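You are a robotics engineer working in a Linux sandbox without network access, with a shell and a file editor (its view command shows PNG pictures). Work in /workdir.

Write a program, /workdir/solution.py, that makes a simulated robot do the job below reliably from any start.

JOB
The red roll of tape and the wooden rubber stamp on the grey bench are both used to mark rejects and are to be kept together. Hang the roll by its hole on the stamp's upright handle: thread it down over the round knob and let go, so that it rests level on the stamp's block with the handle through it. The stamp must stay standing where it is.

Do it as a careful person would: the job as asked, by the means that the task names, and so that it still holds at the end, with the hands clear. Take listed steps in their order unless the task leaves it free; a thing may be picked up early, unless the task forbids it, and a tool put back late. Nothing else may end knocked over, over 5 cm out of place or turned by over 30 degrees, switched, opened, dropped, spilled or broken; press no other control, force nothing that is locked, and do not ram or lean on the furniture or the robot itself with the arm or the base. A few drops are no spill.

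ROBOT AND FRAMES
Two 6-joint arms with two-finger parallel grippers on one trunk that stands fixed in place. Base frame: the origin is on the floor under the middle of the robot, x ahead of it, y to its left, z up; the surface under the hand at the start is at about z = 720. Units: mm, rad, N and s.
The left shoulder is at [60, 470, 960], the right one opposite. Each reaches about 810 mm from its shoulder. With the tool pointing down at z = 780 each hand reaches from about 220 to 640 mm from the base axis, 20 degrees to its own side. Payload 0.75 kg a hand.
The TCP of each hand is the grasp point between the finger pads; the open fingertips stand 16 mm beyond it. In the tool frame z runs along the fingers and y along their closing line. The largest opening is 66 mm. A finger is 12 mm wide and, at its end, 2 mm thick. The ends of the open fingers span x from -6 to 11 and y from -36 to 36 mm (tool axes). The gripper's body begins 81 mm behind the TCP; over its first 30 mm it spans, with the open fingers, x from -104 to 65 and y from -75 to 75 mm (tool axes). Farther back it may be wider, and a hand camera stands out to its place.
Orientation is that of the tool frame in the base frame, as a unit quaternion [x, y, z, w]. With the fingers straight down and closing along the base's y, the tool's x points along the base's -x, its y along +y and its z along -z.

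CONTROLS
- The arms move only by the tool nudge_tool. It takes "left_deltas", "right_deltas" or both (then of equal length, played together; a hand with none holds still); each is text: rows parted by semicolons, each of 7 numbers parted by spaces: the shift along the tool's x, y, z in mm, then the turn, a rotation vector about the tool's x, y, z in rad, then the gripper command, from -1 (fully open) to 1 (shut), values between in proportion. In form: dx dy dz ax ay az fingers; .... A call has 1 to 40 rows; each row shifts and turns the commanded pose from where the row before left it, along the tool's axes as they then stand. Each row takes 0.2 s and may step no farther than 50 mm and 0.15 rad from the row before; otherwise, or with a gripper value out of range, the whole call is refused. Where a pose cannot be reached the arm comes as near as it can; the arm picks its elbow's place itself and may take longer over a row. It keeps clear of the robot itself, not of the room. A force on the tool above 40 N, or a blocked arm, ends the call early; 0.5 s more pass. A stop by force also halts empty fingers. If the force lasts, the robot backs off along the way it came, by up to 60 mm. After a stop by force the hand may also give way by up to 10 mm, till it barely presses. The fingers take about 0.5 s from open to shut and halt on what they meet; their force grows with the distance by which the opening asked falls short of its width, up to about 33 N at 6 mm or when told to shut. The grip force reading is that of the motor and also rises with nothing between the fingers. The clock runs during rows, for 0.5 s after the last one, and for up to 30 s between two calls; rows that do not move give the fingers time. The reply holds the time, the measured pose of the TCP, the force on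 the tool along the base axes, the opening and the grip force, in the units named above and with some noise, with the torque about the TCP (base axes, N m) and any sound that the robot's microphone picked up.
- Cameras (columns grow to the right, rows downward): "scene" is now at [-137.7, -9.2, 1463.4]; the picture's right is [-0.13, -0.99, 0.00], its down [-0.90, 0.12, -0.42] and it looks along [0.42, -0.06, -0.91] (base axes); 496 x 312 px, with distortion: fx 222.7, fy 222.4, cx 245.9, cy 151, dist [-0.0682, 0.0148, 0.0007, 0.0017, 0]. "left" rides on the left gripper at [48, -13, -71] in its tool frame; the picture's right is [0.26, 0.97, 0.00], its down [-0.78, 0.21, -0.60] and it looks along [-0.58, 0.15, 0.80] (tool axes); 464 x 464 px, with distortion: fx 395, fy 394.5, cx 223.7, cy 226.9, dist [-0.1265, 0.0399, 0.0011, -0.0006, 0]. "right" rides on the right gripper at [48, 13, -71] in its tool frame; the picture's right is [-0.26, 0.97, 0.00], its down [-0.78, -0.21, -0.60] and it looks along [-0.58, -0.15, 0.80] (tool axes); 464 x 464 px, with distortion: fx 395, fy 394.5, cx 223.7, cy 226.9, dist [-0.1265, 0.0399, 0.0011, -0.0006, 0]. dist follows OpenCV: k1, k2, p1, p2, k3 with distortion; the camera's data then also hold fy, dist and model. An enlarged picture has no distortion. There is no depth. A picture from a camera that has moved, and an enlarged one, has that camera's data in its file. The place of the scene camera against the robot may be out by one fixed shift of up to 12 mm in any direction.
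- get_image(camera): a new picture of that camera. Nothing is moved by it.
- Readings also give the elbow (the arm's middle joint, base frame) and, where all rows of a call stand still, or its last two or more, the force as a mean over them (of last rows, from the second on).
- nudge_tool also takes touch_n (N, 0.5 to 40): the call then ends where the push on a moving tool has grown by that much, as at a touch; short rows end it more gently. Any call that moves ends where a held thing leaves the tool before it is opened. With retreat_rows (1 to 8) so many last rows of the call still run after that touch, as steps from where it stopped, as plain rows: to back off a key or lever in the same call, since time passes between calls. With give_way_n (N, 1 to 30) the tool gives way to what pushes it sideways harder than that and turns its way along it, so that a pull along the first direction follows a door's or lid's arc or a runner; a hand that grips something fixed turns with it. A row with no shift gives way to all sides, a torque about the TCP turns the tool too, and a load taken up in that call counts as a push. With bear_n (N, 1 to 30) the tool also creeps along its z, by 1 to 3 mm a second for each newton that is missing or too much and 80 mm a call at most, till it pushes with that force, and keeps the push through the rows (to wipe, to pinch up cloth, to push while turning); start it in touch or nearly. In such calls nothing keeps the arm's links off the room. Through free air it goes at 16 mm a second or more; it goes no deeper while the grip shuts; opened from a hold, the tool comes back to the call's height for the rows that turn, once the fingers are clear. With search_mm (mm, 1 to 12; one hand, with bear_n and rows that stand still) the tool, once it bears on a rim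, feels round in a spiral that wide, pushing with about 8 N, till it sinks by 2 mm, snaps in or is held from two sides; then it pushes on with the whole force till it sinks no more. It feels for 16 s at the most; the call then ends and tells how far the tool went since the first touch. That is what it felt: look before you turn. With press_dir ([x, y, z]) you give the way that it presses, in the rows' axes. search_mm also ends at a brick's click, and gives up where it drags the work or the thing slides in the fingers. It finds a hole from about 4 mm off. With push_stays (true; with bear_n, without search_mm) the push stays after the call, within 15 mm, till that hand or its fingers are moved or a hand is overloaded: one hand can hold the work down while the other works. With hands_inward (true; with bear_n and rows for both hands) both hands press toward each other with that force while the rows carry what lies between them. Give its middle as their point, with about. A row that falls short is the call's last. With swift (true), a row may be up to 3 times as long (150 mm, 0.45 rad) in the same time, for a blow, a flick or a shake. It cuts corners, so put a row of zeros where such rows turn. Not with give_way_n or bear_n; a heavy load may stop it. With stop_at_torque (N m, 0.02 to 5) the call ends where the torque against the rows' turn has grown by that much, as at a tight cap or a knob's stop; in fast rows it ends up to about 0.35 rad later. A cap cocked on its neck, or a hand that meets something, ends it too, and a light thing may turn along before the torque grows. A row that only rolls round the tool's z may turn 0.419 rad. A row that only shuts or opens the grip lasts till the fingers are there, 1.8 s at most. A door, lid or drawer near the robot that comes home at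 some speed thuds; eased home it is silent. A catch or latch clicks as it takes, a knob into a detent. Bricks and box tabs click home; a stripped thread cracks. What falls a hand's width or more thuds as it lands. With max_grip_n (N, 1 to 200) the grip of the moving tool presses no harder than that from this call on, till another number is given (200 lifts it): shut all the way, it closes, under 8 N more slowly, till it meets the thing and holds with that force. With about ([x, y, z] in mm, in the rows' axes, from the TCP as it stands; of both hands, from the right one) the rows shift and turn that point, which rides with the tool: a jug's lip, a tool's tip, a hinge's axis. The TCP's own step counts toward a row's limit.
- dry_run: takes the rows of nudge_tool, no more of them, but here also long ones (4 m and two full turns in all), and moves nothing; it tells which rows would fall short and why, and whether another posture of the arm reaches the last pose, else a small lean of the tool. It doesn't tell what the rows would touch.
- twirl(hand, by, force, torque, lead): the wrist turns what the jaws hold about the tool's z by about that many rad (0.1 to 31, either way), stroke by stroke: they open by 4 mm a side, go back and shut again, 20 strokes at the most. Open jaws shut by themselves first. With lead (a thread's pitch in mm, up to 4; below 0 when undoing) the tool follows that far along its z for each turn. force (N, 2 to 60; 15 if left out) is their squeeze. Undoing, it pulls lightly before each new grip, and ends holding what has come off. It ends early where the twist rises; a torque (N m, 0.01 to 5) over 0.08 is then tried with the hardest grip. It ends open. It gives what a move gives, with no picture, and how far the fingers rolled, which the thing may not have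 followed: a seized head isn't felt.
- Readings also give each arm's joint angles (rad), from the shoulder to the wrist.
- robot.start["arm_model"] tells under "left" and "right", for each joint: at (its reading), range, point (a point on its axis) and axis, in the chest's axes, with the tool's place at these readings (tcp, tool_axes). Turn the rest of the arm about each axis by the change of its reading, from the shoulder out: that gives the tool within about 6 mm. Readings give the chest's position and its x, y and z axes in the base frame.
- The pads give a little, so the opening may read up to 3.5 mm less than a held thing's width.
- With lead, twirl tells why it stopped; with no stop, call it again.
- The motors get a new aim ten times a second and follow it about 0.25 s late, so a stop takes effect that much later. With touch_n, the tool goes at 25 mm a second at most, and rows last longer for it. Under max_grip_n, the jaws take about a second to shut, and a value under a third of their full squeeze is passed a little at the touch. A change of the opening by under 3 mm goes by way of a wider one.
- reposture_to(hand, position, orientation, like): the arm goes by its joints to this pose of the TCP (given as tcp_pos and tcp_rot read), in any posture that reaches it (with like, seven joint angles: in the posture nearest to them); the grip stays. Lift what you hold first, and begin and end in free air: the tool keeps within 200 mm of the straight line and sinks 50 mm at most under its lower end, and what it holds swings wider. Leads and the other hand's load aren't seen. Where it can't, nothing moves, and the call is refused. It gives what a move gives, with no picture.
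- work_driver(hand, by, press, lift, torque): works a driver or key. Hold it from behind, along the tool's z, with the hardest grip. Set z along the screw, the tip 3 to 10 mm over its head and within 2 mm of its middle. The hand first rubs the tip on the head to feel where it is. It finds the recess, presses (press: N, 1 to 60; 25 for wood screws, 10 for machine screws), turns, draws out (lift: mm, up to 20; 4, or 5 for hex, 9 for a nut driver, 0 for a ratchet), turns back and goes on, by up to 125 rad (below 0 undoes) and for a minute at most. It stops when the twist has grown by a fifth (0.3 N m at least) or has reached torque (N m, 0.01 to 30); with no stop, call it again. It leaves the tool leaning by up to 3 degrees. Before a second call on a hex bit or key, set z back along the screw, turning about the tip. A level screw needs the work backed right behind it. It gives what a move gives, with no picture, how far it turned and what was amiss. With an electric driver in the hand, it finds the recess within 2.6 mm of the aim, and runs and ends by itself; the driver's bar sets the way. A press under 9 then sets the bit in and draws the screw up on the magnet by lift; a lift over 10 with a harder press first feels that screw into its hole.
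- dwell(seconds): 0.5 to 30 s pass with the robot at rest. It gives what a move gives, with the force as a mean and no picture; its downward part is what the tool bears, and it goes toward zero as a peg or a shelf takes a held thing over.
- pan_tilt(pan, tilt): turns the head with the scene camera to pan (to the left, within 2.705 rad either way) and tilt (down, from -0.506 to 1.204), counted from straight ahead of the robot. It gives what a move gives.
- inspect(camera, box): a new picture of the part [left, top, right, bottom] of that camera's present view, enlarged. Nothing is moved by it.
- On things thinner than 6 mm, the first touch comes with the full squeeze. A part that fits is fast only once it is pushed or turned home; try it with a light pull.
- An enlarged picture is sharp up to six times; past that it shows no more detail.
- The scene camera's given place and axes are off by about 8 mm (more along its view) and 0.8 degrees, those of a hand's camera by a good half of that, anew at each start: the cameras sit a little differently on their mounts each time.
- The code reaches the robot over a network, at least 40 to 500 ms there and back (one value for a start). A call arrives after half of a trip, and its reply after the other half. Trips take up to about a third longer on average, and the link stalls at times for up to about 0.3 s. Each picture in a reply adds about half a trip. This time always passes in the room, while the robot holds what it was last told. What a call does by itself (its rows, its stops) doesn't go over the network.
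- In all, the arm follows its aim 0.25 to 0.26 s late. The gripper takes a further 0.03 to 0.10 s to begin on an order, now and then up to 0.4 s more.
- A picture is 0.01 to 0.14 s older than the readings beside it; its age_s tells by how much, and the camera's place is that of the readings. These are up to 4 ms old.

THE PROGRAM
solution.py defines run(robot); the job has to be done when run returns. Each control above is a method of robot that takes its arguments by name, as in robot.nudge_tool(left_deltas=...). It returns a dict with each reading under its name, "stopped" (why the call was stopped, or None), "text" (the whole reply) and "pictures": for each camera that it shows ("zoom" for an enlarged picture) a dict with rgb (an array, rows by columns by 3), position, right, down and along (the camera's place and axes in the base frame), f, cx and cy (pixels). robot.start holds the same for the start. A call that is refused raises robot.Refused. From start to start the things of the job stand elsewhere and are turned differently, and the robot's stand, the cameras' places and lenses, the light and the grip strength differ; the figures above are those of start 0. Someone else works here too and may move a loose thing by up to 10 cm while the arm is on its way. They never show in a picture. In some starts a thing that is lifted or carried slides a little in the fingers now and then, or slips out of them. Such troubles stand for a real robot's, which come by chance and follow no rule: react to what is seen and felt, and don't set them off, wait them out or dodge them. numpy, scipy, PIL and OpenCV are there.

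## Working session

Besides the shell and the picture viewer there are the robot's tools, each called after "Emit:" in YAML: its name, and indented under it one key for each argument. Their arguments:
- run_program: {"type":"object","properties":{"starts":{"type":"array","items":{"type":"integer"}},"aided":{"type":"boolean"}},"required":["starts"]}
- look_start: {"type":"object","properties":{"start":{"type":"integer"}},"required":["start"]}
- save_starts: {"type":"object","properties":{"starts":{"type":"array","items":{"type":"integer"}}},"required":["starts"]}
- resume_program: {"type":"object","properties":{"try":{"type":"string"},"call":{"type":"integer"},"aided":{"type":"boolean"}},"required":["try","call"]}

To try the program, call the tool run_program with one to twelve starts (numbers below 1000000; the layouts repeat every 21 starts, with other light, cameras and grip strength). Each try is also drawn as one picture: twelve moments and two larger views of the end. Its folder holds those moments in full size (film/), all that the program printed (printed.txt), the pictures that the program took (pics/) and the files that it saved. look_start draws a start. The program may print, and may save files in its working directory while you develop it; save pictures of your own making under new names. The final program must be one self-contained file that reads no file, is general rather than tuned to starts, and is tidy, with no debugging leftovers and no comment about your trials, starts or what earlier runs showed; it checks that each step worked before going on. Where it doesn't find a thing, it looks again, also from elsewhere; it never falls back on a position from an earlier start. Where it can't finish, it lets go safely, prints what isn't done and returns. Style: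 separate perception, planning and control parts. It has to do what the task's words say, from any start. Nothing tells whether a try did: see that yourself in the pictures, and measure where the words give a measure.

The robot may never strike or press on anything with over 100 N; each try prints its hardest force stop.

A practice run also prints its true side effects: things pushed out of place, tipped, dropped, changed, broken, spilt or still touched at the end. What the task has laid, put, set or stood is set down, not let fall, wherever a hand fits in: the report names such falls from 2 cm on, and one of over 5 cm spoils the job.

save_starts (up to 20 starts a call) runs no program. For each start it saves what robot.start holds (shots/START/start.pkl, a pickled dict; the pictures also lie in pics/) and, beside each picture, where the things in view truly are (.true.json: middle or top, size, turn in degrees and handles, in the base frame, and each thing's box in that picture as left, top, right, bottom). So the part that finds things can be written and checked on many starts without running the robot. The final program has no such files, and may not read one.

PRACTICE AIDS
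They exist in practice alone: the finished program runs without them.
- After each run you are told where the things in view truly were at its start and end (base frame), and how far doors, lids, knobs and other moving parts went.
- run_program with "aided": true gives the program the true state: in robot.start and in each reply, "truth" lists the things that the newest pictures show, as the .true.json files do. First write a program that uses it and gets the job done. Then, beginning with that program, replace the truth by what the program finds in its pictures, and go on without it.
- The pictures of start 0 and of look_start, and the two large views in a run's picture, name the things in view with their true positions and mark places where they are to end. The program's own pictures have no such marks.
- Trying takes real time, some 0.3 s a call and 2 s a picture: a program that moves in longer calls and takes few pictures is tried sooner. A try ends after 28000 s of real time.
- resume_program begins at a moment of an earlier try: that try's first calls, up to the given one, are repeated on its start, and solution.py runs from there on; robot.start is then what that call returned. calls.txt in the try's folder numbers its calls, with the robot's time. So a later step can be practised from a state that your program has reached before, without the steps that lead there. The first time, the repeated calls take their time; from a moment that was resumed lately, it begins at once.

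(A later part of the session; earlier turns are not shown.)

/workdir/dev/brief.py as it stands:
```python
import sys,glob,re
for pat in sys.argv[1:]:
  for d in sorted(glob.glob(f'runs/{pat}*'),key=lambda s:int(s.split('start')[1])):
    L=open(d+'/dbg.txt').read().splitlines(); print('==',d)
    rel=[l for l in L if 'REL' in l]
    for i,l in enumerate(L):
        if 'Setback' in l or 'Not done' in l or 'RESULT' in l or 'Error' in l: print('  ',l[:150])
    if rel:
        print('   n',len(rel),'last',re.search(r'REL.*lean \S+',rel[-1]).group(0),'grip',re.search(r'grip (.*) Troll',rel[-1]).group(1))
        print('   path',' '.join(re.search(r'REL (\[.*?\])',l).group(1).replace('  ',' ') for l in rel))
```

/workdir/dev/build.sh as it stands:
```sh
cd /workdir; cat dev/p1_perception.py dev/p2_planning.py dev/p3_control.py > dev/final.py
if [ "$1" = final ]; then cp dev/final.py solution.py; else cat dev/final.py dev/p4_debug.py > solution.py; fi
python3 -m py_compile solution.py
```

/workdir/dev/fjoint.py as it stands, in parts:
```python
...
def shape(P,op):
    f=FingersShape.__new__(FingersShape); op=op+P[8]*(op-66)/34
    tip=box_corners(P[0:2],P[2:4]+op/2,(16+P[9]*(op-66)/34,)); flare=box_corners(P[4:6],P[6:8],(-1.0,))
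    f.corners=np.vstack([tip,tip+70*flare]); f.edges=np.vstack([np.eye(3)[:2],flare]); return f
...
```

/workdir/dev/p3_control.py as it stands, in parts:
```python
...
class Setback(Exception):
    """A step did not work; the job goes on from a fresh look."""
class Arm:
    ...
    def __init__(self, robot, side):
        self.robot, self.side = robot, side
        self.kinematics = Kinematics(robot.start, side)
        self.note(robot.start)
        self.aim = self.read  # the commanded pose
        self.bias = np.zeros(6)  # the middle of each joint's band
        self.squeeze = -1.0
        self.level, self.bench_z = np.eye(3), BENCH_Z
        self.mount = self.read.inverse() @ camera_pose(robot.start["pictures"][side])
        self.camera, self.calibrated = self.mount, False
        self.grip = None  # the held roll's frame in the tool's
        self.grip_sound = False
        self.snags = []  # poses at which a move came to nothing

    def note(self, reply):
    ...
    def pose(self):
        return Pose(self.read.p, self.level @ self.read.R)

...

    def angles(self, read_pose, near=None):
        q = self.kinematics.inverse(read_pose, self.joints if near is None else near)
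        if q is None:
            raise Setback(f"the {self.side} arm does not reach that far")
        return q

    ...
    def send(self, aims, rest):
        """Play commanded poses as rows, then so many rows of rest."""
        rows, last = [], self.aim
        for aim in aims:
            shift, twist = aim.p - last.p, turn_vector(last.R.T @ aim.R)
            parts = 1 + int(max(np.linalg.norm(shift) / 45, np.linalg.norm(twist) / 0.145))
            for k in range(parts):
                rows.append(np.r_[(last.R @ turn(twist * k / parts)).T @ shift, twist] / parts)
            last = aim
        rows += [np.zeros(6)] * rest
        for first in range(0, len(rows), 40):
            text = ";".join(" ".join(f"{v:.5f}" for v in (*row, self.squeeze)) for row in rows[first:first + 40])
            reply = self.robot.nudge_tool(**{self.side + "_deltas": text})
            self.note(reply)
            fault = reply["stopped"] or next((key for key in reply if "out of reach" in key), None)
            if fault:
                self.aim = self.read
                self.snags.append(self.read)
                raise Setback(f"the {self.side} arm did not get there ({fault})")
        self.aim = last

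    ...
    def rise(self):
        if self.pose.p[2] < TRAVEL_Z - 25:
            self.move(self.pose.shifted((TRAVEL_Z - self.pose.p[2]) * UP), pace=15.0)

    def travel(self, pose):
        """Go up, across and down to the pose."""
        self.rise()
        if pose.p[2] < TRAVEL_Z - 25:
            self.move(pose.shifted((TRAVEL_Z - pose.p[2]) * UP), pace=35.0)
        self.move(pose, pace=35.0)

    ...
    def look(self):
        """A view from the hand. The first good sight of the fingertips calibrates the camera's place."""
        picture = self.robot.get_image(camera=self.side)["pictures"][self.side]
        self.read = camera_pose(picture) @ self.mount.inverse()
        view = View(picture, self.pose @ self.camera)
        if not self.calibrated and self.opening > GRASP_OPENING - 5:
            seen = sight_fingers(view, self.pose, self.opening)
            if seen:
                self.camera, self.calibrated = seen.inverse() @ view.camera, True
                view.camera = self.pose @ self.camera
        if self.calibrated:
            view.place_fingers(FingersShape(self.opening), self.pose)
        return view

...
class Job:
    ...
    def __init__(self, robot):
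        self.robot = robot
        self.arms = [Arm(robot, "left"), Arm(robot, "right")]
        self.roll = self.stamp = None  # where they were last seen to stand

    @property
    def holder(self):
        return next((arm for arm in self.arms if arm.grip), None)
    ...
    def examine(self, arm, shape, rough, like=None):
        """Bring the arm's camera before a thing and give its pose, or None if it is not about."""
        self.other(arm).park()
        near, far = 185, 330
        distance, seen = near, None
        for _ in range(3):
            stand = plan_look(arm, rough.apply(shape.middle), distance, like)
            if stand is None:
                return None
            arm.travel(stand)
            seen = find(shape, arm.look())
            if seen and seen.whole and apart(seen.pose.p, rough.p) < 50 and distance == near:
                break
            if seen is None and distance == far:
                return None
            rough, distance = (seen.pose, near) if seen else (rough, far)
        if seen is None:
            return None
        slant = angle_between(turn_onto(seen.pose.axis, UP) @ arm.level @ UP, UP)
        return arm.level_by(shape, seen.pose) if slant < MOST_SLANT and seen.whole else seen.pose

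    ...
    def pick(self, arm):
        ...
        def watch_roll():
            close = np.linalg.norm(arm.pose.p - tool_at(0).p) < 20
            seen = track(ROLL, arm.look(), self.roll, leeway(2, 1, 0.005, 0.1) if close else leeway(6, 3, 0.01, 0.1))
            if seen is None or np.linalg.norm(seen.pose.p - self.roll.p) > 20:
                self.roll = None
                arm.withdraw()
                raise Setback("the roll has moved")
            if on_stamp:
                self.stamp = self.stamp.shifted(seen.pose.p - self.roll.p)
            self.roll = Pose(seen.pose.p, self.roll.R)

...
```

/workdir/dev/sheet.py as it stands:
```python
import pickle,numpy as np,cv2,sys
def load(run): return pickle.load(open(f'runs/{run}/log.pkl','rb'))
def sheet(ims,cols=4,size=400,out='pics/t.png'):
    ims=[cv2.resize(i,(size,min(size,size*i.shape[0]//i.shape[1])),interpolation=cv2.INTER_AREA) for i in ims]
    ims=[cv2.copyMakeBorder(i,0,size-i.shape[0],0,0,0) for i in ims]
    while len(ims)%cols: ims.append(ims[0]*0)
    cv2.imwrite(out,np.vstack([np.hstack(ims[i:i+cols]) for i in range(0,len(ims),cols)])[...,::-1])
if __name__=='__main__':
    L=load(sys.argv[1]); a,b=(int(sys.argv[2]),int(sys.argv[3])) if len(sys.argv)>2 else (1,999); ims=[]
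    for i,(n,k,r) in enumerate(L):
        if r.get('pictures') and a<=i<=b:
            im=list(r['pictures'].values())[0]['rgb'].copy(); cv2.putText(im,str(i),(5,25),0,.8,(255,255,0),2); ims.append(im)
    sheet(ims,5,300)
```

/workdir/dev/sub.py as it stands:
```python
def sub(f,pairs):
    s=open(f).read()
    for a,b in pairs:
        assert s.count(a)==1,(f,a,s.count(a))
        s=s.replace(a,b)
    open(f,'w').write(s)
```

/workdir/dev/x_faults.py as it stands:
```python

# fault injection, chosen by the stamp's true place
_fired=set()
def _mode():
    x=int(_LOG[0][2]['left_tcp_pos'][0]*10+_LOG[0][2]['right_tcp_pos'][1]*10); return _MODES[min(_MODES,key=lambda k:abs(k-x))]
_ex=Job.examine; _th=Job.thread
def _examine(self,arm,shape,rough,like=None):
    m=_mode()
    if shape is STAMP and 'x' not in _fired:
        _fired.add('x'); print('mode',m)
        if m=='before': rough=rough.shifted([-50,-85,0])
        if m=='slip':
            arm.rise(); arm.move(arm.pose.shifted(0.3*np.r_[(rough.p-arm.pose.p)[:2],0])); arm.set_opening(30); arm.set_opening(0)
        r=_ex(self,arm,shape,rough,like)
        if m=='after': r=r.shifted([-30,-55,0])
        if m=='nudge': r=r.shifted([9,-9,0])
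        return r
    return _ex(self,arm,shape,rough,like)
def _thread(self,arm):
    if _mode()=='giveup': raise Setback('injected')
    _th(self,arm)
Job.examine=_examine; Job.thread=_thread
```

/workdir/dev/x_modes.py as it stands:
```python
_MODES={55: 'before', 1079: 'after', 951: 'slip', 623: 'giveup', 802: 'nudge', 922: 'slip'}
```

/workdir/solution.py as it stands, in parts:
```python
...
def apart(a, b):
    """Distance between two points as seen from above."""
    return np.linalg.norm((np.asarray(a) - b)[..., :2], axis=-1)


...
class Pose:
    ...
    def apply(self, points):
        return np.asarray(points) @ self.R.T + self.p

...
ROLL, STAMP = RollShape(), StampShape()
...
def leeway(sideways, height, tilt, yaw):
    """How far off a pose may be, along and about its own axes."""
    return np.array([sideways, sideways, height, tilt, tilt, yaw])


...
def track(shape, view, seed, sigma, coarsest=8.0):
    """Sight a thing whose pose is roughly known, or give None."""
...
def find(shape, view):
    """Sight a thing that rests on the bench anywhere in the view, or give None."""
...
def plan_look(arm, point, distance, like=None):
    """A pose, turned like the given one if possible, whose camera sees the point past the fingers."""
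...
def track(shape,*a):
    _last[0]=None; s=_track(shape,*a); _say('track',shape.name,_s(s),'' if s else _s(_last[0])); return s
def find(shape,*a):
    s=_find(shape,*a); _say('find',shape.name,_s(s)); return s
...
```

Emit:
run_program:
  starts: [28,29,30,31,32,33]
  aided: true

```text
start 28: the program ran to its end; ended at 79 s after 60 calls; force stops 0; side effects: none; picture: runs/019_start28/film.png
truly, at the start (base frame, mm): roll of marking tape middle [317.0, -187.0, 729.0], turned 126.0 degrees; rubber stamp middle [273.0, 80.0, 759.0], turned 1.0 degrees; lid middle [538.0, 210.0, 930.0], turned -70.0 degrees; small white cup middle [438.0, 50.0, 759.0], turned -90.0 degrees; test button middle [492.0, -340.0, 772.0], slid to -0.0 (shut 0.0, open 4.0); flash button middle [492.0, -390.0, 772.0], slid to -0.0 (shut 0.0, open 4.0); water bottle middle [538.0, 210.0, 826.0], turned -70.0 degrees; tester lid clamp middle [571.0, -518.0, 817.0], turned to 90.0 degrees (shut 0.0, open 90.0); battery pack middle [478.0, -50.0, 731.0], turned -80.0 degrees; tester lid middle [628.0, -420.0, 800.0], turned to -0.0 degrees (shut 0.0, open 100.0); sprung pin bed middle [630.0, -420.0, 768.0], slid to -0.0 (shut 0.0, open 1.0); hex key middle [513.0, -210.0, 722.0], turned -85.0 degrees; circuit board middle [438.0, -170.0, 729.0], turned -86.0 degrees; battery pack middle [608.0, 15.0, 731.0], turned -95.0 degrees; aluminium plate middle [428.0, 320.0, 721.0], turned -96.0 degrees; aluminium plate middle [528.0, 340.0, 721.0], turned -82.0 degrees
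truly, at the end (base frame, mm): roll of marking tape middle [274.0, 78.0, 746.0], turned -171.0 degrees; rubber stamp middle [273.0, 80.0, 759.0], turned 1.0 degrees; lid middle [538.0, 210.0, 930.0], turned -70.0 degrees; flash button middle [492.0, -390.0, 772.0], slid to -0.0 (shut 0.0, open 4.0); test button middle [492.0, -340.0, 772.0], slid to -0.0 (shut 0.0, open 4.0); aluminium plate middle [428.0, 320.0, 721.0], turned -96.0 degrees; inspect button middle [550.0, 470.0, 787.0], slid to -0.0 (shut 0.0, open 4.0); water bottle middle [538.0, 210.0, 826.0], turned -70.0 degrees; tester lid clamp middle [571.0, -518.0, 817.0], turned to 90.0 degrees (shut 0.0, open 90.0); aluminium plate middle [528.0, 340.0, 721.0], turned -82.0 degrees; engrave button middle [550.0, 550.0, 787.0], slid to -0.0 (shut 0.0, open 4.0); circuit board middle [438.0, -170.0, 729.0], turned -86.0 degrees; hex key middle [513.0, -210.0, 722.0], turned -85.0 degrees; tester lid middle [628.0, -420.0, 800.0], turned to -0.0 degrees (shut 0.0, open 100.0); reset button middle [630.0, 445.0, 787.0], slid to -0.0 (shut 0.0, open 4.0); sprung pin bed middle [630.0, -420.0, 768.0], slid to -0.0 (shut 0.0, open 1.0)
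truly, parts that move: test button slides from 0 (shut) to 4 (open) mm: -0 at the start, -0 to -0 on the way, -0 at the end; flash button slides from 0 (shut) to 4 (open) mm: -0 at the start, -0 to -0 on the way, -0 at the end; tester lid clamp turns from 0 (shut) to 90 (open) degrees: 90 at the start, 90 to 90 on the way, 90 at the end; tester lid turns from 0 (shut) to 100 (open) degrees: -0 at the start, -0 to -0 on the way, -0 at the end; sprung pin bed slides from 0 (shut) to 1 (open) mm: -0 at the start, -0 to -0 on the way, -0 at the end; inspect button slides from 0 (shut) to 4 (open) mm: -0 at the start, -0 to -0 on the way, -0 at the end; engrave button slides from 0 (shut) to 4 (open) mm: -0 at the start, -0 to -0 on the way, -0 at the end; reset button slides from 0 (shut) to 4 (open) mm: -0 at the start, -0 to -0 on the way, -0 at the end
mode before
Done: the roll rests level on the stamp's block, with the handle through it.

start 29: the program ran to its end; ended at 371 s after 206 calls; force stops 0; side effects: none; picture: runs/019_start29/film.png
truly, at the start (base frame, mm): roll of marking tape middle [248.0, -205.0, 729.0], turned -162.0 degrees; rubber stamp middle [333.0, 123.0, 759.0], turned 61.0 degrees; lid middle [543.0, 210.0, 930.0], turned -70.0 degrees; small white cup middle [443.0, 50.0, 759.0], turned -90.0 degrees; water bottle middle [543.0, 210.0, 826.0], turned -70.0 degrees; test button middle [492.0, -340.0, 772.0], slid to -0.0 (shut 0.0, open 4.0); battery pack middle [483.0, -50.0, 731.0], turned -80.0 degrees; circuit board middle [443.0, -170.0, 729.0], turned -86.0 degrees; flash button middle [492.0, -390.0, 772.0], slid to -0.0 (shut 0.0, open 4.0); hex key middle [518.0, -210.0, 722.0], turned -85.0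 degrees; aluminium plate middle [433.0, 320.0, 721.0], turned -96.0 degrees; battery pack middle [613.0, 15.0, 731.0], turned -95.0 degrees; tester lid middle [628.0, -420.0, 800.0], turned to -0.0 degrees (shut 0.0, open 100.0); aluminium plate middle [533.0, 340.0, 721.0], turned -82.0 degrees; tester lid clamp middle [571.0, -518.0, 817.0], turned to 90.0 degrees (shut 0.0, open 90.0)
truly, at the end (base frame, mm): roll of marking tape middle [248.0, -205.0, 729.0], turned -162.0 degrees; rubber stamp middle [333.0, 123.0, 759.0], turned 61.0 degrees; flash button middle [492.0, -390.0, 772.0], slid to -0.0 (shut 0.0, open 4.0); test button middle [492.0, -340.0, 772.0], slid to -0.0 (shut 0.0, open 4.0); lid middle [543.0, 210.0, 930.0], turned -70.0 degrees; aluminium plate middle [433.0, 320.0, 721.0], turned -96.0 degrees; inspect button middle [550.0, 470.0, 787.0], slid to -0.0 (shut 0.0, open 4.0); tester lid clamp middle [571.0, -518.0, 817.0], turned to 90.0 degrees (shut 0.0, open 90.0); water bottle middle [543.0, 210.0, 826.0], turned -70.0 degrees; aluminium plate middle [533.0, 340.0, 721.0], turned -82.0 degrees; circuit board middle [443.0, -170.0, 729.0], turned -86.0 degrees; engrave button middle [550.0, 550.0, 787.0], slid to -0.0 (shut 0.0, open 4.0); tester lid middle [628.0, -420.0, 800.0], turned to -0.0 degrees (shut 0.0, open 100.0); hex key middle [518.0, -210.0, 722.0], turned -85.0 degrees; reset button middle [630.0, 445.0, 787.0], slid to -0.0 (shut 0.0, open 4.0); sprung pin bed middle [630.0, -420.0, 768.0], slid to -0.0 (shut 0.0, open 1.0)
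truly, parts that move: test button slides from 0 (shut) to 4 (open) mm: -0 at the start, -0 to -0 on the way, -0 at the end; flash button slides from 0 (shut) to 4 (open) mm: -0 at the start, -0 to -0 on the way, -0 at the end; tester lid turns from 0 (shut) to 100 (open) degrees: -0 at the start, -0 to -0 on the way, -0 at the end; tester lid clamp turns from 0 (shut) to 90 (open) degrees: 90 at the start, 90 to 90 on the way, 90 at the end; inspect button slides from 0 (shut) to 4 (open) mm: -0 at the start, -0 to -0 on the way, -0 at the end; engrave button slides from 0 (shut) to 4 (open) mm: -0 at the start, -0 to -0 on the way, -0 at the end; reset button slides from 0 (shut) to 4 (open) mm: -0 at the start, -0 to -0 on the way, -0 at the end; main switch turns from 0 (shut) to 90 (open) degrees: 0 at the start, 0 to 0 on the way, 0 at the end
Setback: the roll has moved.
Setback: the roll has moved.
Setback: the roll has moved.
Setback: the roll has moved.
Setback: the roll has moved.
Setback: the roll has moved.
Setback: the roll has moved.
Setback: the roll has moved.
Setback: the roll has moved.
Setback: the roll has moved.
Setback: the roll has moved.
Setback: the roll has moved.
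Not done: the roll does not hang level on the stamp's handle.

start 30: the program ran to its end; ended at 187 s after 132 calls; force stops 0; side effects: none; picture: runs/019_start30/film.png
truly, at the start (base frame, mm): roll of marking tape middle [303.0, -152.0, 729.0], turned -114.0 degrees; rubber stamp middle [404.0, 98.0, 759.0], turned 49.0 degrees; lid middle [672.0, 210.0, 930.0], turned -70.0 degrees; test button middle [542.0, -340.0, 772.0], slid to -0.0 (shut 0.0, open 4.0); flash button middle [542.0, -390.0, 772.0], slid to -0.0 (shut 0.0, open 4.0); small white cup middle [572.0, 50.0, 759.0], turned -90.0 degrees; circuit board middle [572.0, -170.0, 729.0], turned -86.0 degrees; water bottle middle [672.0, 210.0, 826.0], turned -70.0 degrees; aluminium plate middle [562.0, 320.0, 721.0], turned -96.0 degrees
truly, at the end (base frame, mm): roll of marking tape middle [404.0, 101.0, 746.0], turned -99.0 degrees; rubber stamp middle [406.0, 96.0, 759.0], turned 49.0 degrees; flash button middle [542.0, -390.0, 772.0], slid to -0.0 (shut 0.0, open 4.0); test button middle [542.0, -340.0, 772.0], slid to -0.0 (shut 0.0, open 4.0); inspect button middle [600.0, 470.0, 787.0], slid to -0.0 (shut 0.0, open 4.0); aluminium plate middle [562.0, 320.0, 721.0], turned -96.0 degrees; tester lid clamp middle [621.0, -518.0, 817.0], turned to 90.0 degrees (shut 0.0, open 90.0); lid middle [672.0, 210.0, 930.0], turned -70.0 degrees; tester lid middle [678.0, -420.0, 800.0], turned to -0.0 degrees (shut 0.0, open 100.0); reset button middle [680.0, 445.0, 787.0], slid to -0.0 (shut 0.0, open 4.0); circuit board middle [572.0, -170.0, 729.0], turned -86.0 degrees; water bottle middle [672.0, 210.0, 826.0], turned -70.0 degrees; sprung pin bed middle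 [680.0, -420.0, 768.0], slid to -0.0 (shut 0.0, open 1.0); aluminium plate middle [662.0, 340.0, 721.0], turned -82.0 degrees; hex key middle [647.0, -210.0, 722.0], turned -85.0 degrees
truly, parts that move: test button slides from 0 (shut) to 4 (open) mm: -0 at the start, -0 to -0 on the way, -0 at the end; flash button slides from 0 (shut) to 4 (open) mm: -0 at the start, -0 to -0 on the way, -0 at the end; inspect button slides from 0 (shut) to 4 (open) mm: -0 at the start, -0 to -0 on the way, -0 at the end; engrave button slides from 0 (shut) to 4 (open) mm: -0 at the start, -0 to -0 on the way, -0 at the end; main switch turns from 0 (shut) to 90 (open) degrees: 0 at the start, 0 to 0 on the way, 0 at the end; tester lid clamp turns from 0 (shut) to 90 (open) degrees: 90 at the start, 90 to 90 on the way, 90 at the end; tester lid turns from 0 (shut) to 100 (open) degrees: -0 at the start, -0 to -0 on the way, -0 at the end; sprung pin bed slides from 0 (shut) to 1 (open) mm: -0 at the start, -0 to -0 on the way, -0 at the end
mode slip
Setback: the roll is not in the fingers.
Done: the roll rests level on the stamp's block, with the handle through it.

start 31: the program ran to its end; ended at 84 s after 70 calls; force stops 0; side effects: none; picture: runs/019_start31/film.png
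truly, at the start (base frame, mm): roll of marking tape middle [329.0, -176.0, 729.0], turned 140.0 degrees; rubber stamp middle [273.0, 81.0, 759.0], turned -124.0 degrees; test button middle [492.0, -290.0, 772.0], slid to -0.0 (shut 0.0, open 4.0); flash button middle [492.0, -340.0, 772.0], slid to -0.0 (shut 0.0, open 4.0); circuit board middle [522.0, -120.0, 729.0], turned -86.0 degrees; tester lid middle [628.0, -370.0, 800.0], turned to -0.0 degrees (shut 0.0, open 100.0); tester lid clamp middle [571.0, -468.0, 817.0], turned to 90.0 degrees (shut 0.0, open 90.0); hex key middle [597.0, -160.0, 722.0], turned -85.0 degrees; sprung pin bed middle [630.0, -370.0, 768.0], slid to -0.0 (shut 0.0, open 1.0); small white cup middle [522.0, 100.0, 759.0], turned -90.0 degrees; lid middle [622.0, 260.0, 930.0], turned -70.0 degrees; battery pack middle [562.0, 0.0, 731.0], turned -80.0 degrees
truly, at the end (base frame, mm): roll of marking tape middle [341.0, -131.0, 729.0], turned 138.0 degrees; rubber stamp middle [273.0, 81.0, 759.0], turned -124.0 degrees; flash button middle [492.0, -340.0, 772.0], slid to -0.0 (shut 0.0, open 4.0); test button middle [492.0, -290.0, 772.0], slid to -0.0 (shut 0.0, open 4.0); tester lid clamp middle [571.0, -468.0, 817.0], turned to 90.0 degrees (shut 0.0, open 90.0); lid middle [622.0, 260.0, 930.0], turned -70.0 degrees; aluminium plate middle [512.0, 370.0, 721.0], turned -96.0 degrees; tester lid middle [628.0, -370.0, 800.0], turned to -0.0 degrees (shut 0.0, open 100.0); water bottle middle [622.0, 260.0, 826.0], turned -70.0 degrees; sprung pin bed middle [630.0, -370.0, 768.0], slid to -0.0 (shut 0.0, open 1.0); reset button middle [630.0, 495.0, 787.0], slid to -0.0 (shut 0.0, open 4.0); aluminium plate middle [612.0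, 390.0, 721.0], turned -82.0 degrees; circuit board middle [522.0, -120.0, 729.0], turned -86.0 degrees; small white cup middle [522.0, 100.0, 759.0], turned -90.0 degrees; hex key middle [597.0, -160.0, 722.0], turned -85.0 degrees; main switch middle [550.0, 700.0, 791.0], turned to 0.0 degrees (shut 0.0, open 90.0)
truly, parts that move: test button slides from 0 (shut) to 4 (open) mm: -0 at the start, -0 to -0 on the way, -0 at the end; flash button slides from 0 (shut) to 4 (open) mm: -0 at the start, -0 to -0 on the way, -0 at the end; tester lid turns from 0 (shut) to 100 (open) degrees: -0 at the start, -0 to -0 on the way, -0 at the end; tester lid clamp turns from 0 (shut) to 90 (open) degrees: 90 at the start, 90 to 90 on the way, 90 at the end; sprung pin bed slides from 0 (shut) to 1 (open) mm: -0 at the start, -0 to -0 on the way, -0 at the end; inspect button slides from 0 (shut) to 4 (open) mm: -0 at the start, -0 to -0 on the way, -0 at the end; engrave button slides from 0 (shut) to 4 (open) mm: -0 at the start, -0 to -0 on the way, -0 at the end; reset button slides from 0 (shut) to 4 (open) mm: -0 at the start, -0 to -0 on the way, -0 at the end
Setback: the roll has moved.
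Setback: injected.
Setback: injected.
Setback: injected.
Setback: injected.
Setback: injected.
Setback: injected.
Setback: injected.
Setback: injected.
Setback: injected.
Setback: injected.
Setback: injected.
Not done: the roll does not hang level on the stamp's handle.

start 32: the program ran to its end; ended at 146 s after 103 calls; force stops 0; side effects: none; picture: runs/019_start32/film.png
truly, at the start (base frame, mm): roll of marking tape middle [316.0, -133.0, 729.0], turned -179.0 degrees; rubber stamp middle [435.0, 118.0, 759.0], turned -178.0 degrees; circuit board middle [557.0, -220.0, 729.0], turned -86.0 degrees; test button middle [542.0, -390.0, 772.0], slid to -0.0 (shut 0.0, open 4.0); small white cup middle [557.0, 0.0, 759.0], turned -90.0 degrees; battery pack middle [597.0, -100.0, 731.0], turned -80.0 degrees; flash button middle [542.0, -440.0, 772.0], slid to -0.0 (shut 0.0, open 4.0); hex key middle [632.0, -260.0, 722.0], turned -85.0 degrees; lid middle [657.0, 160.0, 930.0], turned -70.0 degrees
truly, at the end (base frame, mm): roll of marking tape middle [437.0, 121.0, 746.0], turned 147.0 degrees; rubber stamp middle [435.0, 118.0, 759.0], turned -178.0 degrees; test button middle [542.0, -390.0, 772.0], slid to -0.0 (shut 0.0, open 4.0); flash button middle [542.0, -440.0, 772.0], slid to -0.0 (shut 0.0, open 4.0); inspect button middle [600.0, 420.0, 787.0], slid to -0.0 (shut 0.0, open 4.0); aluminium plate middle [547.0, 270.0, 721.0], turned -96.0 degrees; circuit board middle [557.0, -220.0, 729.0], turned -86.0 degrees; tester lid clamp middle [621.0, -568.0, 817.0], turned to 90.0 degrees (shut 0.0, open 90.0); lid middle [657.0, 160.0, 930.0], turned -70.0 degrees; main switch middle [600.0, 600.0, 791.0],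 turned to 0.0 degrees (shut 0.0, open 90.0); reset button middle [680.0, 395.0, 787.0], slid to -0.0 (shut 0.0, open 4.0); tester lid middle [678.0, -470.0, 800.0], turned to -0.0 degrees (shut 0.0, open 100.0); hex key middle [632.0, -260.0, 722.0], turned -85.0 degrees; aluminium plate middle [647.0, 290.0, 721.0], turned -82.0 degrees; sprung pin bed middle [680.0, -470.0, 768.0], slid to -0.0 (shut 0.0, open 1.0); water bottle middle [657.0, 160.0, 826.0], turned -70.0 degrees
truly, parts that move: test button slides from 0 (shut) to 4 (open) mm: -0 at the start, -0 to -0 on the way, -0 at the end; flash button slides from 0 (shut) to 4 (open) mm: -0 at the start, -0 to -0 on the way, -0 at the end; inspect button slides from 0 (shut) to 4 (open) mm: -0 at the start, -0 to -0 on the way, -0 at the end; engrave button slides from 0 (shut) to 4 (open) mm: -0 at the start, -0 to -0 on the way, -0 at the end; main switch turns from 0 (shut) to 90 (open) degrees: 0 at the start, 0 to 0 on the way, 0 at the end; reset button slides from 0 (shut) to 4 (open) mm: -0 at the start, -0 to -0 on the way, -0 at the end; tester lid clamp turns from 0 (shut) to 90 (open) degrees: 90 at the start, 90 to 90 on the way, 90 at the end; tester lid turns from 0 (shut) to 100 (open) degrees: -0 at the start, -0 to -0 on the way, -0 at the end
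Setback: the roll has moved.
mode nudge
Done: the roll rests level on the stamp's block, with the handle through it.

start 33: the program ran to its end; ended at 117 s after 84 calls; force stops 0; side effects: none; picture: runs/019_start33/film.png
truly, at the start (base frame, mm): roll of marking tape middle [267.0, -228.0, 729.0], turned -167.0 degrees; rubber stamp middle [330.0, 3.0, 759.0], turned 143.0 degrees; lid middle [554.0, 160.0, 930.0], turned -70.0 degrees; small white cup middle [454.0, 0.0, 759.0], turned -90.0 degrees; water bottle middle [554.0, 160.0, 826.0], turned -70.0 degrees; battery pack middle [494.0, -100.0, 731.0], turned -80.0 degrees; test button middle [442.0, -390.0, 772.0], slid to -0.0 (shut 0.0, open 4.0); aluminium plate middle [444.0, 270.0, 721.0], turned -96.0 degrees; circuit board middle [454.0, -220.0, 729.0], turned -86.0 degrees; flash button middle [442.0, -440.0, 772.0], slid to -0.0 (shut 0.0, open 4.0); battery pack middle [624.0, -35.0, 731.0], turned -95.0 degrees; hex key middle [529.0, -260.0, 722.0], turned -85.0 degrees; aluminium plate middle [544.0, 290.0, 721.0], turned -82.0 degrees; tester lid middle [578.0, -470.0, 800.0], turned to -0.0 degrees (shut 0.0, open 100.0); circuit board middle [694.0, 50.0, 729.0], turned 3.0 degrees
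truly, at the end (base frame, mm): roll of marking tape middle [331.0, 0.0, 746.0], turned -160.0 degrees; rubber stamp middle [330.0, 3.0, 759.0], turned 142.0 degrees; test button middle [442.0, -390.0, 772.0], slid to -0.0 (shut 0.0, open 4.0); flash button middle [442.0, -440.0, 772.0], slid to -0.0 (shut 0.0, open 4.0); inspect button middle [500.0, 420.0, 787.0], slid to -0.0 (shut 0.0, open 4.0); engrave button middle [500.0, 500.0, 787.0], slid to -0.0 (shut 0.0, open 4.0); aluminium plate middle [444.0, 270.0, 721.0], turned -96.0 degrees; lid middle [554.0, 160.0, 930.0], turned -70.0 degrees; reset button middle [580.0, 395.0, 787.0], slid to -0.0 (shut 0.0, open 4.0); circuit board middle [454.0, -220.0, 729.0], turned -86.0 degrees; tester lid clamp middle [521.0, -568.0, 817.0], turned to 90.0 degrees (shut 0.0, open 90.0); tester lid middle [578.0, -470.0, 800.0], turned to -0.0 degrees (shut 0.0, open 100.0); main switch middle [500.0, 600.0, 791.0], turned to 0.0 degrees (shut 0.0, open 90.0); hex key middle [529.0, -260.0, 722.0], turned -85.0 degrees; sprung pin bed middle [580.0, -470.0, 768.0], slid to -0.0 (shut 0.0, open 1.0); aluminium plate middle [544.0, 290.0, 721.0], turned -82.0 degrees
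truly, parts that move: test button slides from 0 (shut) to 4 (open) mm: -0 at the start, -0 to -0 on the way, -0 at the end; flash button slides from 0 (shut) to 4 (open) mm: -0 at the start, -0 to -0 on the way, -0 at the end; tester lid turns from 0 (shut) to 100 (open) degrees: -0 at the start, -0 to -0 on the way, -0 at the end; inspect button slides from 0 (shut) to 4 (open) mm: -0 at the start, -0 to -0 on the way, -0 at the end; engrave button slides from 0 (shut) to 4 (open) mm: -0 at the start, -0 to -0 on the way, -0 at the end; reset button slides from 0 (shut) to 4 (open) mm: -0 at the start, -0 to -0 on the way, -0 at the end; tester lid clamp turns from 0 (shut) to 90 (open) degrees: 90 at the start, 90 to 90 on the way, 90 at the end; sprung pin bed slides from 0 (shut) to 1 (open) mm: -0 at the start, -0 to -0 on the way, -0 at the end
mode slip
Setback: the roll is not in the fingers.
Done: the roll rests level on the stamp's block, with the handle through it.
```

```bash
cd /workdir; head -32 runs/019_start29/dbg.txt | cut -c1-220; python3 dev/brief.py 019 | grep -v "path\|injected" | uniq -f3 | cut -c1-200; cat dev/overlay.py | head -30; cat dev/masks.py
```

```text
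[1 3s] move left [330.1 375.9 990. ] err [-1.5  0.4  1.6] b [ 5  7 -1 -8 -5  5] T 
[2 5s] move right [ 329.9 -376.1  990. ] err [-1.8  1.6  1.4] b [-5  6 -1 -4 -4 -6] T 
[5 6s] find roll [ 238.3 -206.   721. ] ax[ 2.4 -0.8] m1.00 o0.91 s0.67 sd3.9/1.3
[5 6s] find stamp [344.2 125.1 691.1] ax[ 1.8 -0.9] m0.94 o0.85 s0.91 sd5.4/0.7
[9 18s] move right [ 250.  -248.9  850. ] err [ 1.2 -3.  -2.7] b [  1  -6   3   3 -13  -5] T 
[10 18s] fingers None
[10 18s] find roll [ 248.8 -211.9  732.1] ax[-1.  1.] m0.98 o0.96 s0.98 sd0.3/0.5
[12 24s] move right [ 276.6 -226.9  860. ] err [ 0.5  0.8 -1. ] b [ 1 -6 -2  4  2  0] T 
[13 25s] move right [ 276.6 -226.9  813.9] err [ 0.1 -0.2  1. ] b [ 1 -4  1  9 -5 -6] T [([248.0, -205.0, 729.0], 0), ([333.0, 123.0, 759.0], 0)]
[14 25s] fingers None
[14 25s] track roll None [ 238.4 -218.1  749.8] ax[ 0.4 -0.4] m0.33 o0.51 s0.30 sd0.5/0.6
[15 27s] move right [ 277.2 -226.8  826.9] err [0.6 1.3 2. ] b [ 1  3 -1  9  1 -8] T 
[16 29s] move right [ 277.2 -226.7  844.9] err [-0.7 -0.2 -0.2] b [ 0  3 -3  8  1 -7] T 
[17 32s] move right [ 277.2 -226.7  874.9] err [0.6 0.8 0.5] b [ 0  2  1  8 -1 -9] T 
[18 33s] Setback: the roll has moved.
[19 37s] move right [ 329.9 -376.1  990. ] err [-0.8  1.1  0.8] b [ 3  9 -3 -3  3 13] T 
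[22 38s] find roll [ 238.3 -206.   721. ] ax[ 2.4 -1.1] m1.00 o0.91 s0.67 sd3.9/1.3
[22 38s] find stamp [344.8 125.3 690.2] ax[ 1.8 -0.9] m1.00 o0.88 s0.95 sd5.3/0.7
[26 49s] move right [ 250.  -248.8  850. ] err [-0.3 -2.1 -3.1] b [ 3 -5  1  4 -6 -1] T 
[27 49s] fingers None
[27 49s] find roll [ 246.3 -209.9  733.2] ax[ 0.1 -0.1] m0.96 o0.95 s0.98 sd0.3/0.5
[29 54s] move right [ 276.3 -227.2  860. ] err [-0.4  1.4 -0.1] b [ 0 -6  2  4 -4  1] T 
[30 56s] move right [ 276.3 -227.2  814.1] err [-0.5 -1.6  0.6] b [ 3 -2 -2  1 -6  6] T [([248.0, -205.0, 729.0], 0), ([333.0, 123.0, 759.0], 0)]
[31 56s] fingers None
[31 56s] track roll None [ 238.7 -218.7  749.4] ax[ 0.5 -0.4] m0.33 o0.49 s0.31 sd0.5/0.6
[32 58s] move right [ 276.1 -228.5  826.5] err [2.2 1.  2.1] b [ 3  3  1  6 -4 -6] T 
[33 60s] move right [ 276.1 -228.5  844.5] err [ 0.2  0.1 -0.5] b [  2   2   0  10   1 -13] T 
[34 62s] move right [ 276.2 -228.5  874.5] err [-1.5  0.8 -0.6] b [ 0  2 -2  3  2 -4] T 
[35 63s] Setback: the roll has moved.
[36 67s] move right [ 329.9 -376.1  990. ] err [-0.4  1.   0.6] b [ 4  7 -5 -8  6 16] T 
[39 68s] find roll [ 238.1 -206.   721.2] ax[ 2.3 -1. ] m1.00 o0.91 s0.67 sd3.9/1.3
[39 68s] find stamp [345.  125.2 689.8] ax[ 2.1 -0.8] m0.92 o0.85 s0.91 sd5.6/0.7
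== runs/019_start28
   [59 75s] RESULT [ 3.4 -2.   6.2] 2.3 T rel[ 1. -2.  9.] tilt 0 st[273.0, 80.0, 759.0] 0
   n 11 last REL [-0.3  4.7 15.4] err [-0.1  0.7  1.4] lean 19.7 grip [ 3.1 33.3 14.2] [ 1.2 -0.6] w 10.9
== runs/019_start29
   [18 33s] Setback: the roll has moved.
   [205 367s] Not done: the roll does not hang level on the stamp's handle.
== runs/019_start30
   [74 107s] Setback: the roll is not in the fingers.
   [131 183s] RESULT [2.1 4.6 6.2] 2.3 T rel[2.5 4.8 9. ] tilt 0 st[406.0, 96.0, 759.0] 0
   n 11 last REL [ 0.3  4.1 16.7] err [-2.2 -2.1  3.7] lean 20.0 grip [  3.4 -33.9  11. ] [-0.1  0. ] w 11.5
== runs/019_start31
   [20 28s] Setback: the roll has moved.
   [51 52s] Not done: the roll does not hang level on the stamp's handle.
== runs/019_start32
   [52 74s] Setback: the roll has moved.
   [102 142s] RESULT [-3.9 -2.7  6.3] 1.0 T rel[-2.1 -2.9  9. ] tilt 0 st[435.0, 118.0, 759.0] 0
   n 8 last REL [-0.1  3.4 16. ] err [-1.   0.4  1. ] lean 19.9 grip [  2.7 -33.2  12.3] [0.4 0.1] w 11.4
== runs/019_start33
   [33 49s] Setback: the roll is not in the fingers.
   [83 113s] RESULT [ 4.1 -1.7  6.7] 0.8 T rel[-2.6  1.7  9. ] tilt 0 st[330.0, 3.0, 759.0] 0
   n 8 last REL [ 0.4  2.7 16.7] err [1.8 0.1 1.7] lean 20.1 grip [ 2.7 33.4 11. ] [-1.6 -0.3] w 11.1
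"""replay a run, drawing outline + fitted model for the given call numbers"""
import sys,pickle,os,types,numpy as np,cv2
sys.path.insert(0,'/workdir/dev'); from sheet import sheet
run=sys.argv[1]; want=list(map(int,sys.argv[2].split(',')))
L=pickle.load(open(f'/workdir/runs/{run}/log.pkl','rb')); src=open(sys.argv[3] if len(sys.argv)>3 else f'/workdir/runs/{run}/solution.py').read()
os.makedirs('/tmp/rp/'+run,exist_ok=True); os.chdir('/tmp/rp/'+run)
class End(BaseException): pass
class Fake:
    class Refused(Exception): pass
    start=L[0][2]; i=0
    def __getattr__(s,n):
        def g(**k):
            Fake.i+=1
            if Fake.i>=len(L) or L[Fake.i][0]!=n or Fake.i>max(want): raise End
            return L[Fake.i][2]
        return g
m=types.ModuleType('sol'); sys.modules['sol']=m; exec(compile(src,'solution.py','exec'),m.__dict__)
ims={}; c0=m.compare; keep={}
def cmp(shape,v,s):
    s=c0(shape,v,s)
    if Fake.i in want:
        k=(Fake.i,shape.name)
        if k not in keep or s.match+s.overlap>keep[k][2].match+keep[k][2].overlap: keep[k]=(shape,v,s)
    return s
m.compare=cmp
try: m.run(Fake())
except End: pass
for (i,_),(shape,v,s) in keep.items():
    if i not in ims: ims[i]=cv2.resize((np.clip(v.rgb*.7,0,1)**.7*255).astype(np.uint8),None,fx=1.5,fy=1.5); cv2.putText(ims[i],str(i),(5,25),0,.8,(255,255,0),2)
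    im=ims[i]; g=v.gap_map(shape,s.pose); g=cv2.resize(g,im.shape[1::-1])
import sys; sys.path.insert(0,'dev')
from sheet import *; from final import *
ims=[]
for a in sys.argv[1:]:
    run,idx=a.split(':'); L=load(run)
    for i in map(int,idx.split(',')):
        p=list(L[i][2]['pictures'].values())[0]; v=View(p)
        im=(np.clip(v.rgb*.7,0,1)**.7*255).astype(np.uint8)
        for sh,c in ((ROLL,(0,255,255)),(STAMP,(0,255,0))):
            for q in v.outline(*sh.masks(v)): im[int(round(q[1])),int(round(q[0]))]=c
        im[v.dark&(np.indices(v.dark.shape).sum(0)%8==0)]=(0,0,255)
        cv2.putText(im,str(i),(5,25),0,.8,(255,255,0),2); ims.append(im)
sheet(ims,3,464)
```

```bash
cd /workdir; python3 dev/masks.py 019_start29:10,14,31
```

```text
(no output)
```

View /workdir/pics/t.png

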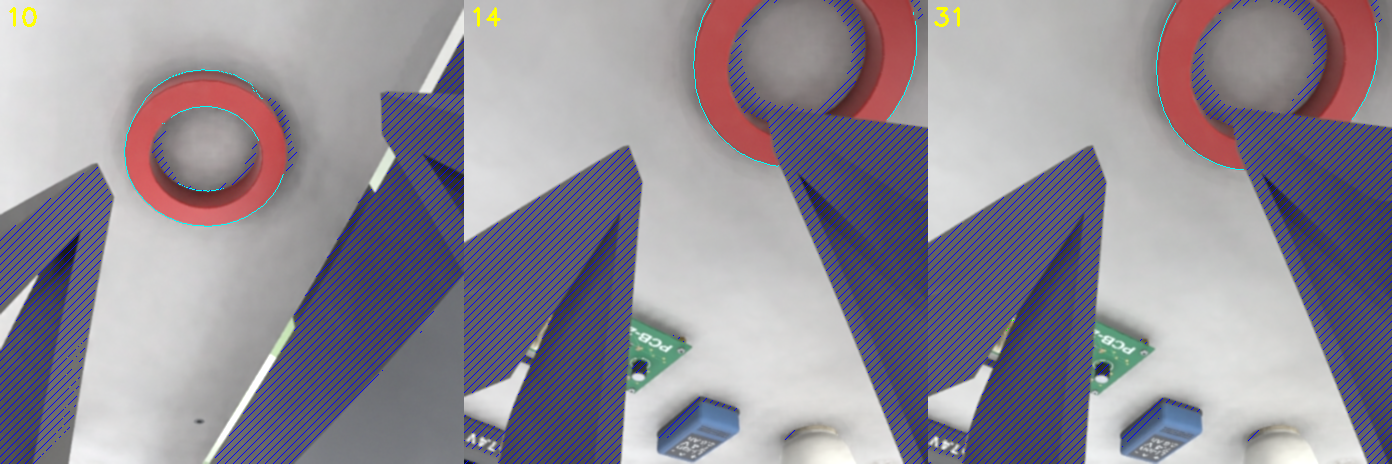

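```bash
cd /workdir; PYTHONPATH=dev python3 - <<'EOF'
from sub import sub
sub('dev/p3_control.py',[
("""        self.snags = []  # poses at which a move came to nothing
""","""        self.snags = []  # poses at which a move or a look came to nothing
        self.view_of(robot.start["pictures"][side])
"""),
("""    def angles(self, read_pose""","""    def shun_this_pose(self):
        self.snags.append(self.read)

    def angles(self, read_pose"""),
("""                self.aim = self.read
                self.snags.append(self.read)
""","""                self.aim = self.read
                self.shun_this_pose()
"""),
("""        self.snags.append(self.read)
        raise Setback(f"the {self.side} hand does""","""        self.shun_this_pose()
        raise Setback(f"the {self.side} hand does"""),
('''        """A view from the hand. The first good sight of the fingertips calibrates the camera's place."""
        picture = self.robot.get_image(camera=self.side)["pictures"][self.side]
''','''        return self.view_of(self.robot.get_image(camera=self.side)["pictures"][self.side])

    def view_of(self, picture):
        """A view from the hand. The first good sight of the fingertips calibrates the camera's place."""
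'''),
("""        for _ in range(3):
            stand = plan_look(arm, rough.apply(shape.middle), distance, like)
            if stand is None:
                return None
            arm.travel(stand)
            seen = find(shape, arm.look())
            if seen and seen.whole and apart(seen.pose.p, rough.p) < 50 and distance == near:
                break
            if seen is None and distance == far:
                return None
""","""        for _ in range(6):
            stand = plan_look(arm, rough.apply(shape.middle), distance, like)
            if stand is None:
                return None
            arm.travel(stand)
            seen = find(shape, arm.look())
            if seen is None and distance == far:
                return None
            if seen and distance == near and apart(seen.pose.p, rough.p) < 50:
                if seen.whole and (arm.calibrated or arm.grip):
                    break
                arm.shun_this_pose()
"""),
("""            seen = track(ROLL, arm.look(), self.roll, leeway(2, 1, 0.005, 0.1) if close else leeway(6, 3, 0.01, 0.1))
            if seen is None or np.linalg.norm(seen.pose.p - self.roll.p) > 20:
                self.roll = None
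""","""            sigma = leeway(2, 1, 0.005, 0.1) if close else leeway(6, 3, 0.01, 0.1)
            view = arm.look()
            seen = track(ROLL, view, self.roll, sigma) or find(ROLL, view)
            if seen is None or np.linalg.norm(seen.pose.p - self.roll.p) > 20:
                self.roll = None
                arm.shun_this_pose()
"""),
("""                self.stamp = None
                arm.rise()
""","""                self.stamp = None
                arm.shun_this_pose()
                arm.rise()
"""),
])
EOF
sh dev/build.sh; sed -i "s/^_MODES=.*/_MODES={0:'after'}/" dev/x_modes.py; cat dev/x_faults.py dev/x_modes.py >> solution.py; sed -n '/def examine/,/def check_grip/p' dev/p3_control.py
```

```text
    def examine(self, arm, shape, rough, like=None):
        """Bring the arm's camera before a thing and give its pose, or None if it is not about."""
        self.other(arm).park()
        near, far = 185, 330
        distance, seen = near, None
        for _ in range(6):
            stand = plan_look(arm, rough.apply(shape.middle), distance, like)
            if stand is None:
                return None
            arm.travel(stand)
            seen = find(shape, arm.look())
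            if seen is None and distance == far:
                return None
            if seen and distance == near and apart(seen.pose.p, rough.p) < 50:
                if seen.whole and (arm.calibrated or arm.grip):
                    break
                arm.shun_this_pose()
            rough, distance = (seen.pose, near) if seen else (rough, far)
        if seen is None:
            return None
        slant = angle_between(turn_onto(seen.pose.axis, UP) @ arm.level @ UP, UP)
        return arm.level_by(shape, seen.pose) if slant < MOST_SLANT and seen.whole else seen.pose

    def check_grip(self, arm):
```

Emit:
run_program:
  starts: [29,34]
  aided: true

```text
start 29: the program ran to its end; ended at 169 s after 102 calls; force stops 0; side effects: none; picture: runs/020_start29/film.png
truly, at the start (base frame, mm): roll of marking tape middle [248.0, -205.0, 729.0], turned -162.0 degrees; rubber stamp middle [333.0, 123.0, 759.0], turned 61.0 degrees; lid middle [543.0, 210.0, 930.0], turned -70.0 degrees; small white cup middle [443.0, 50.0, 759.0], turned -90.0 degrees; water bottle middle [543.0, 210.0, 826.0], turned -70.0 degrees; test button middle [492.0, -340.0, 772.0], slid to -0.0 (shut 0.0, open 4.0); battery pack middle [483.0, -50.0, 731.0], turned -80.0 degrees; circuit board middle [443.0, -170.0, 729.0], turned -86.0 degrees; flash button middle [492.0, -390.0, 772.0], slid to -0.0 (shut 0.0, open 4.0); hex key middle [518.0, -210.0, 722.0], turned -85.0 degrees; aluminium plate middle [433.0, 320.0, 721.0], turned -96.0 degrees; battery pack middle [613.0, 15.0, 731.0], turned -95.0 degrees; tester lid middle [628.0, -420.0, 800.0], turned to -0.0 degrees (shut 0.0, open 100.0); aluminium plate middle [533.0, 340.0, 721.0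], turned -82.0 degrees; tester lid clamp middle [571.0, -518.0, 817.0], turned to 90.0 degrees (shut 0.0, open 90.0)
truly, at the end (base frame, mm): roll of marking tape middle [333.0, 123.0, 746.0], turned 48.0 degrees; rubber stamp middle [333.0, 123.0, 759.0], turned 61.0 degrees; lid middle [543.0, 210.0, 930.0], turned -70.0 degrees; flash button middle [492.0, -390.0, 772.0], slid to -0.0 (shut 0.0, open 4.0); test button middle [492.0, -340.0, 772.0], slid to -0.0 (shut 0.0, open 4.0); aluminium plate middle [433.0, 320.0, 721.0], turned -96.0 degrees; water bottle middle [543.0, 210.0, 826.0], turned -70.0 degrees; tester lid clamp middle [571.0, -518.0, 817.0], turned to 90.0 degrees (shut 0.0, open 90.0); aluminium plate middle [533.0, 340.0, 721.0], turned -82.0 degrees; engrave button middle [550.0, 550.0, 787.0], slid to -0.0 (shut 0.0, open 4.0); circuit board middle [443.0, -170.0, 729.0], turned -86.0 degrees; tester lid middle [628.0, -420.0, 800.0], turned to -0.0 degrees (shut 0.0, open 100.0); hex key middle [518.0, -210.0, 722.0], turned -85.0 degrees; reset button middle [630.0, 445.0, 787.0], slid to -0.0 (shut 0.0, open 4.0); sprung pin bed middle [630.0, -420.0, 768.0], slid to -0.0 (shut 0.0, open 1.0); small white cup middle [443.0, 50.0, 759.0], turned -90.0 degrees
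truly, parts that move: test button slides from 0 (shut) to 4 (open) mm: -0 at the start, -0 to -0 on the way, -0 at the end; flash button slides from 0 (shut) to 4 (open) mm: -0 at the start, -0 to -0 on the way, -0 at the end; tester lid turns from 0 (shut) to 100 (open) degrees: -0 at the start, -0 to -0 on the way, -0 at the end; tester lid clamp turns from 0 (shut) to 90 (open) degrees: 90 at the start, 90 to 90 on the way, 90 at the end; inspect button slides from 0 (shut) to 4 (open) mm: -0 at the start, -0 to -0 on the way, -0 at the end; engrave button slides from 0 (shut) to 4 (open) mm: -0 at the start, -0 to -0 on the way, -0 at the end; reset button slides from 0 (shut) to 4 (open) mm: -0 at the start, -0 to -0 on the way, -0 at the end; main switch turns from 0 (shut) to 90 (open) degrees: 0 at the start, 0 to 0 on the way, 0 at the end
mode after
Setback: the stamp has moved.
Done: the roll rests level on the stamp's block, with the handle through it.

start 34: the program ran to its end; ended at 147 s after 102 calls; force stops 0; side effects: none; picture: runs/020_start34/film.png
truly, at the start (base frame, mm): roll of marking tape middle [461.0, -80.0, 729.0], turned 158.0 degrees; rubber stamp middle [414.0, 83.0, 759.0], turned 24.0 degrees
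truly, at the end (base frame, mm): roll of marking tape middle [413.0, 88.0, 746.0], turned 143.0 degrees; rubber stamp middle [415.0, 82.0, 759.0], turned 22.0 degrees; flash button middle [642.0, -340.0, 772.0], slid to -0.0 (shut 0.0, open 4.0); test button middle [642.0, -290.0, 772.0], slid to -0.0 (shut 0.0, open 4.0); aluminium plate middle [658.0, 370.0, 721.0], turned -96.0 degrees; tester lid clamp middle [721.0, -468.0, 817.0], turned to 90.0 degrees (shut 0.0, open 90.0)
truly, parts that move: flash button slides from 0 (shut) to 4 (open) mm: -0 at the start, -0 to -0 on the way, -0 at the end; test button slides from 0 (shut) to 4 (open) mm: -0 at the start, -0 to -0 on the way, -0 at the end; tester lid clamp turns from 0 (shut) to 90 (open) degrees: 90 at the start, 90 to 90 on the way, 90 at the end; tester lid turns from 0 (shut) to 100 (open) degrees: -0 at the start, -0 to -0 on the way, -0 at the end; sprung pin bed slides from 0 (shut) to 1 (open) mm: -0 at the start, -0 to -0 on the way, -0 at the end
mode after
Setback: the stamp has moved.
Done: the roll rests level on the stamp's block, with the handle through it.
```

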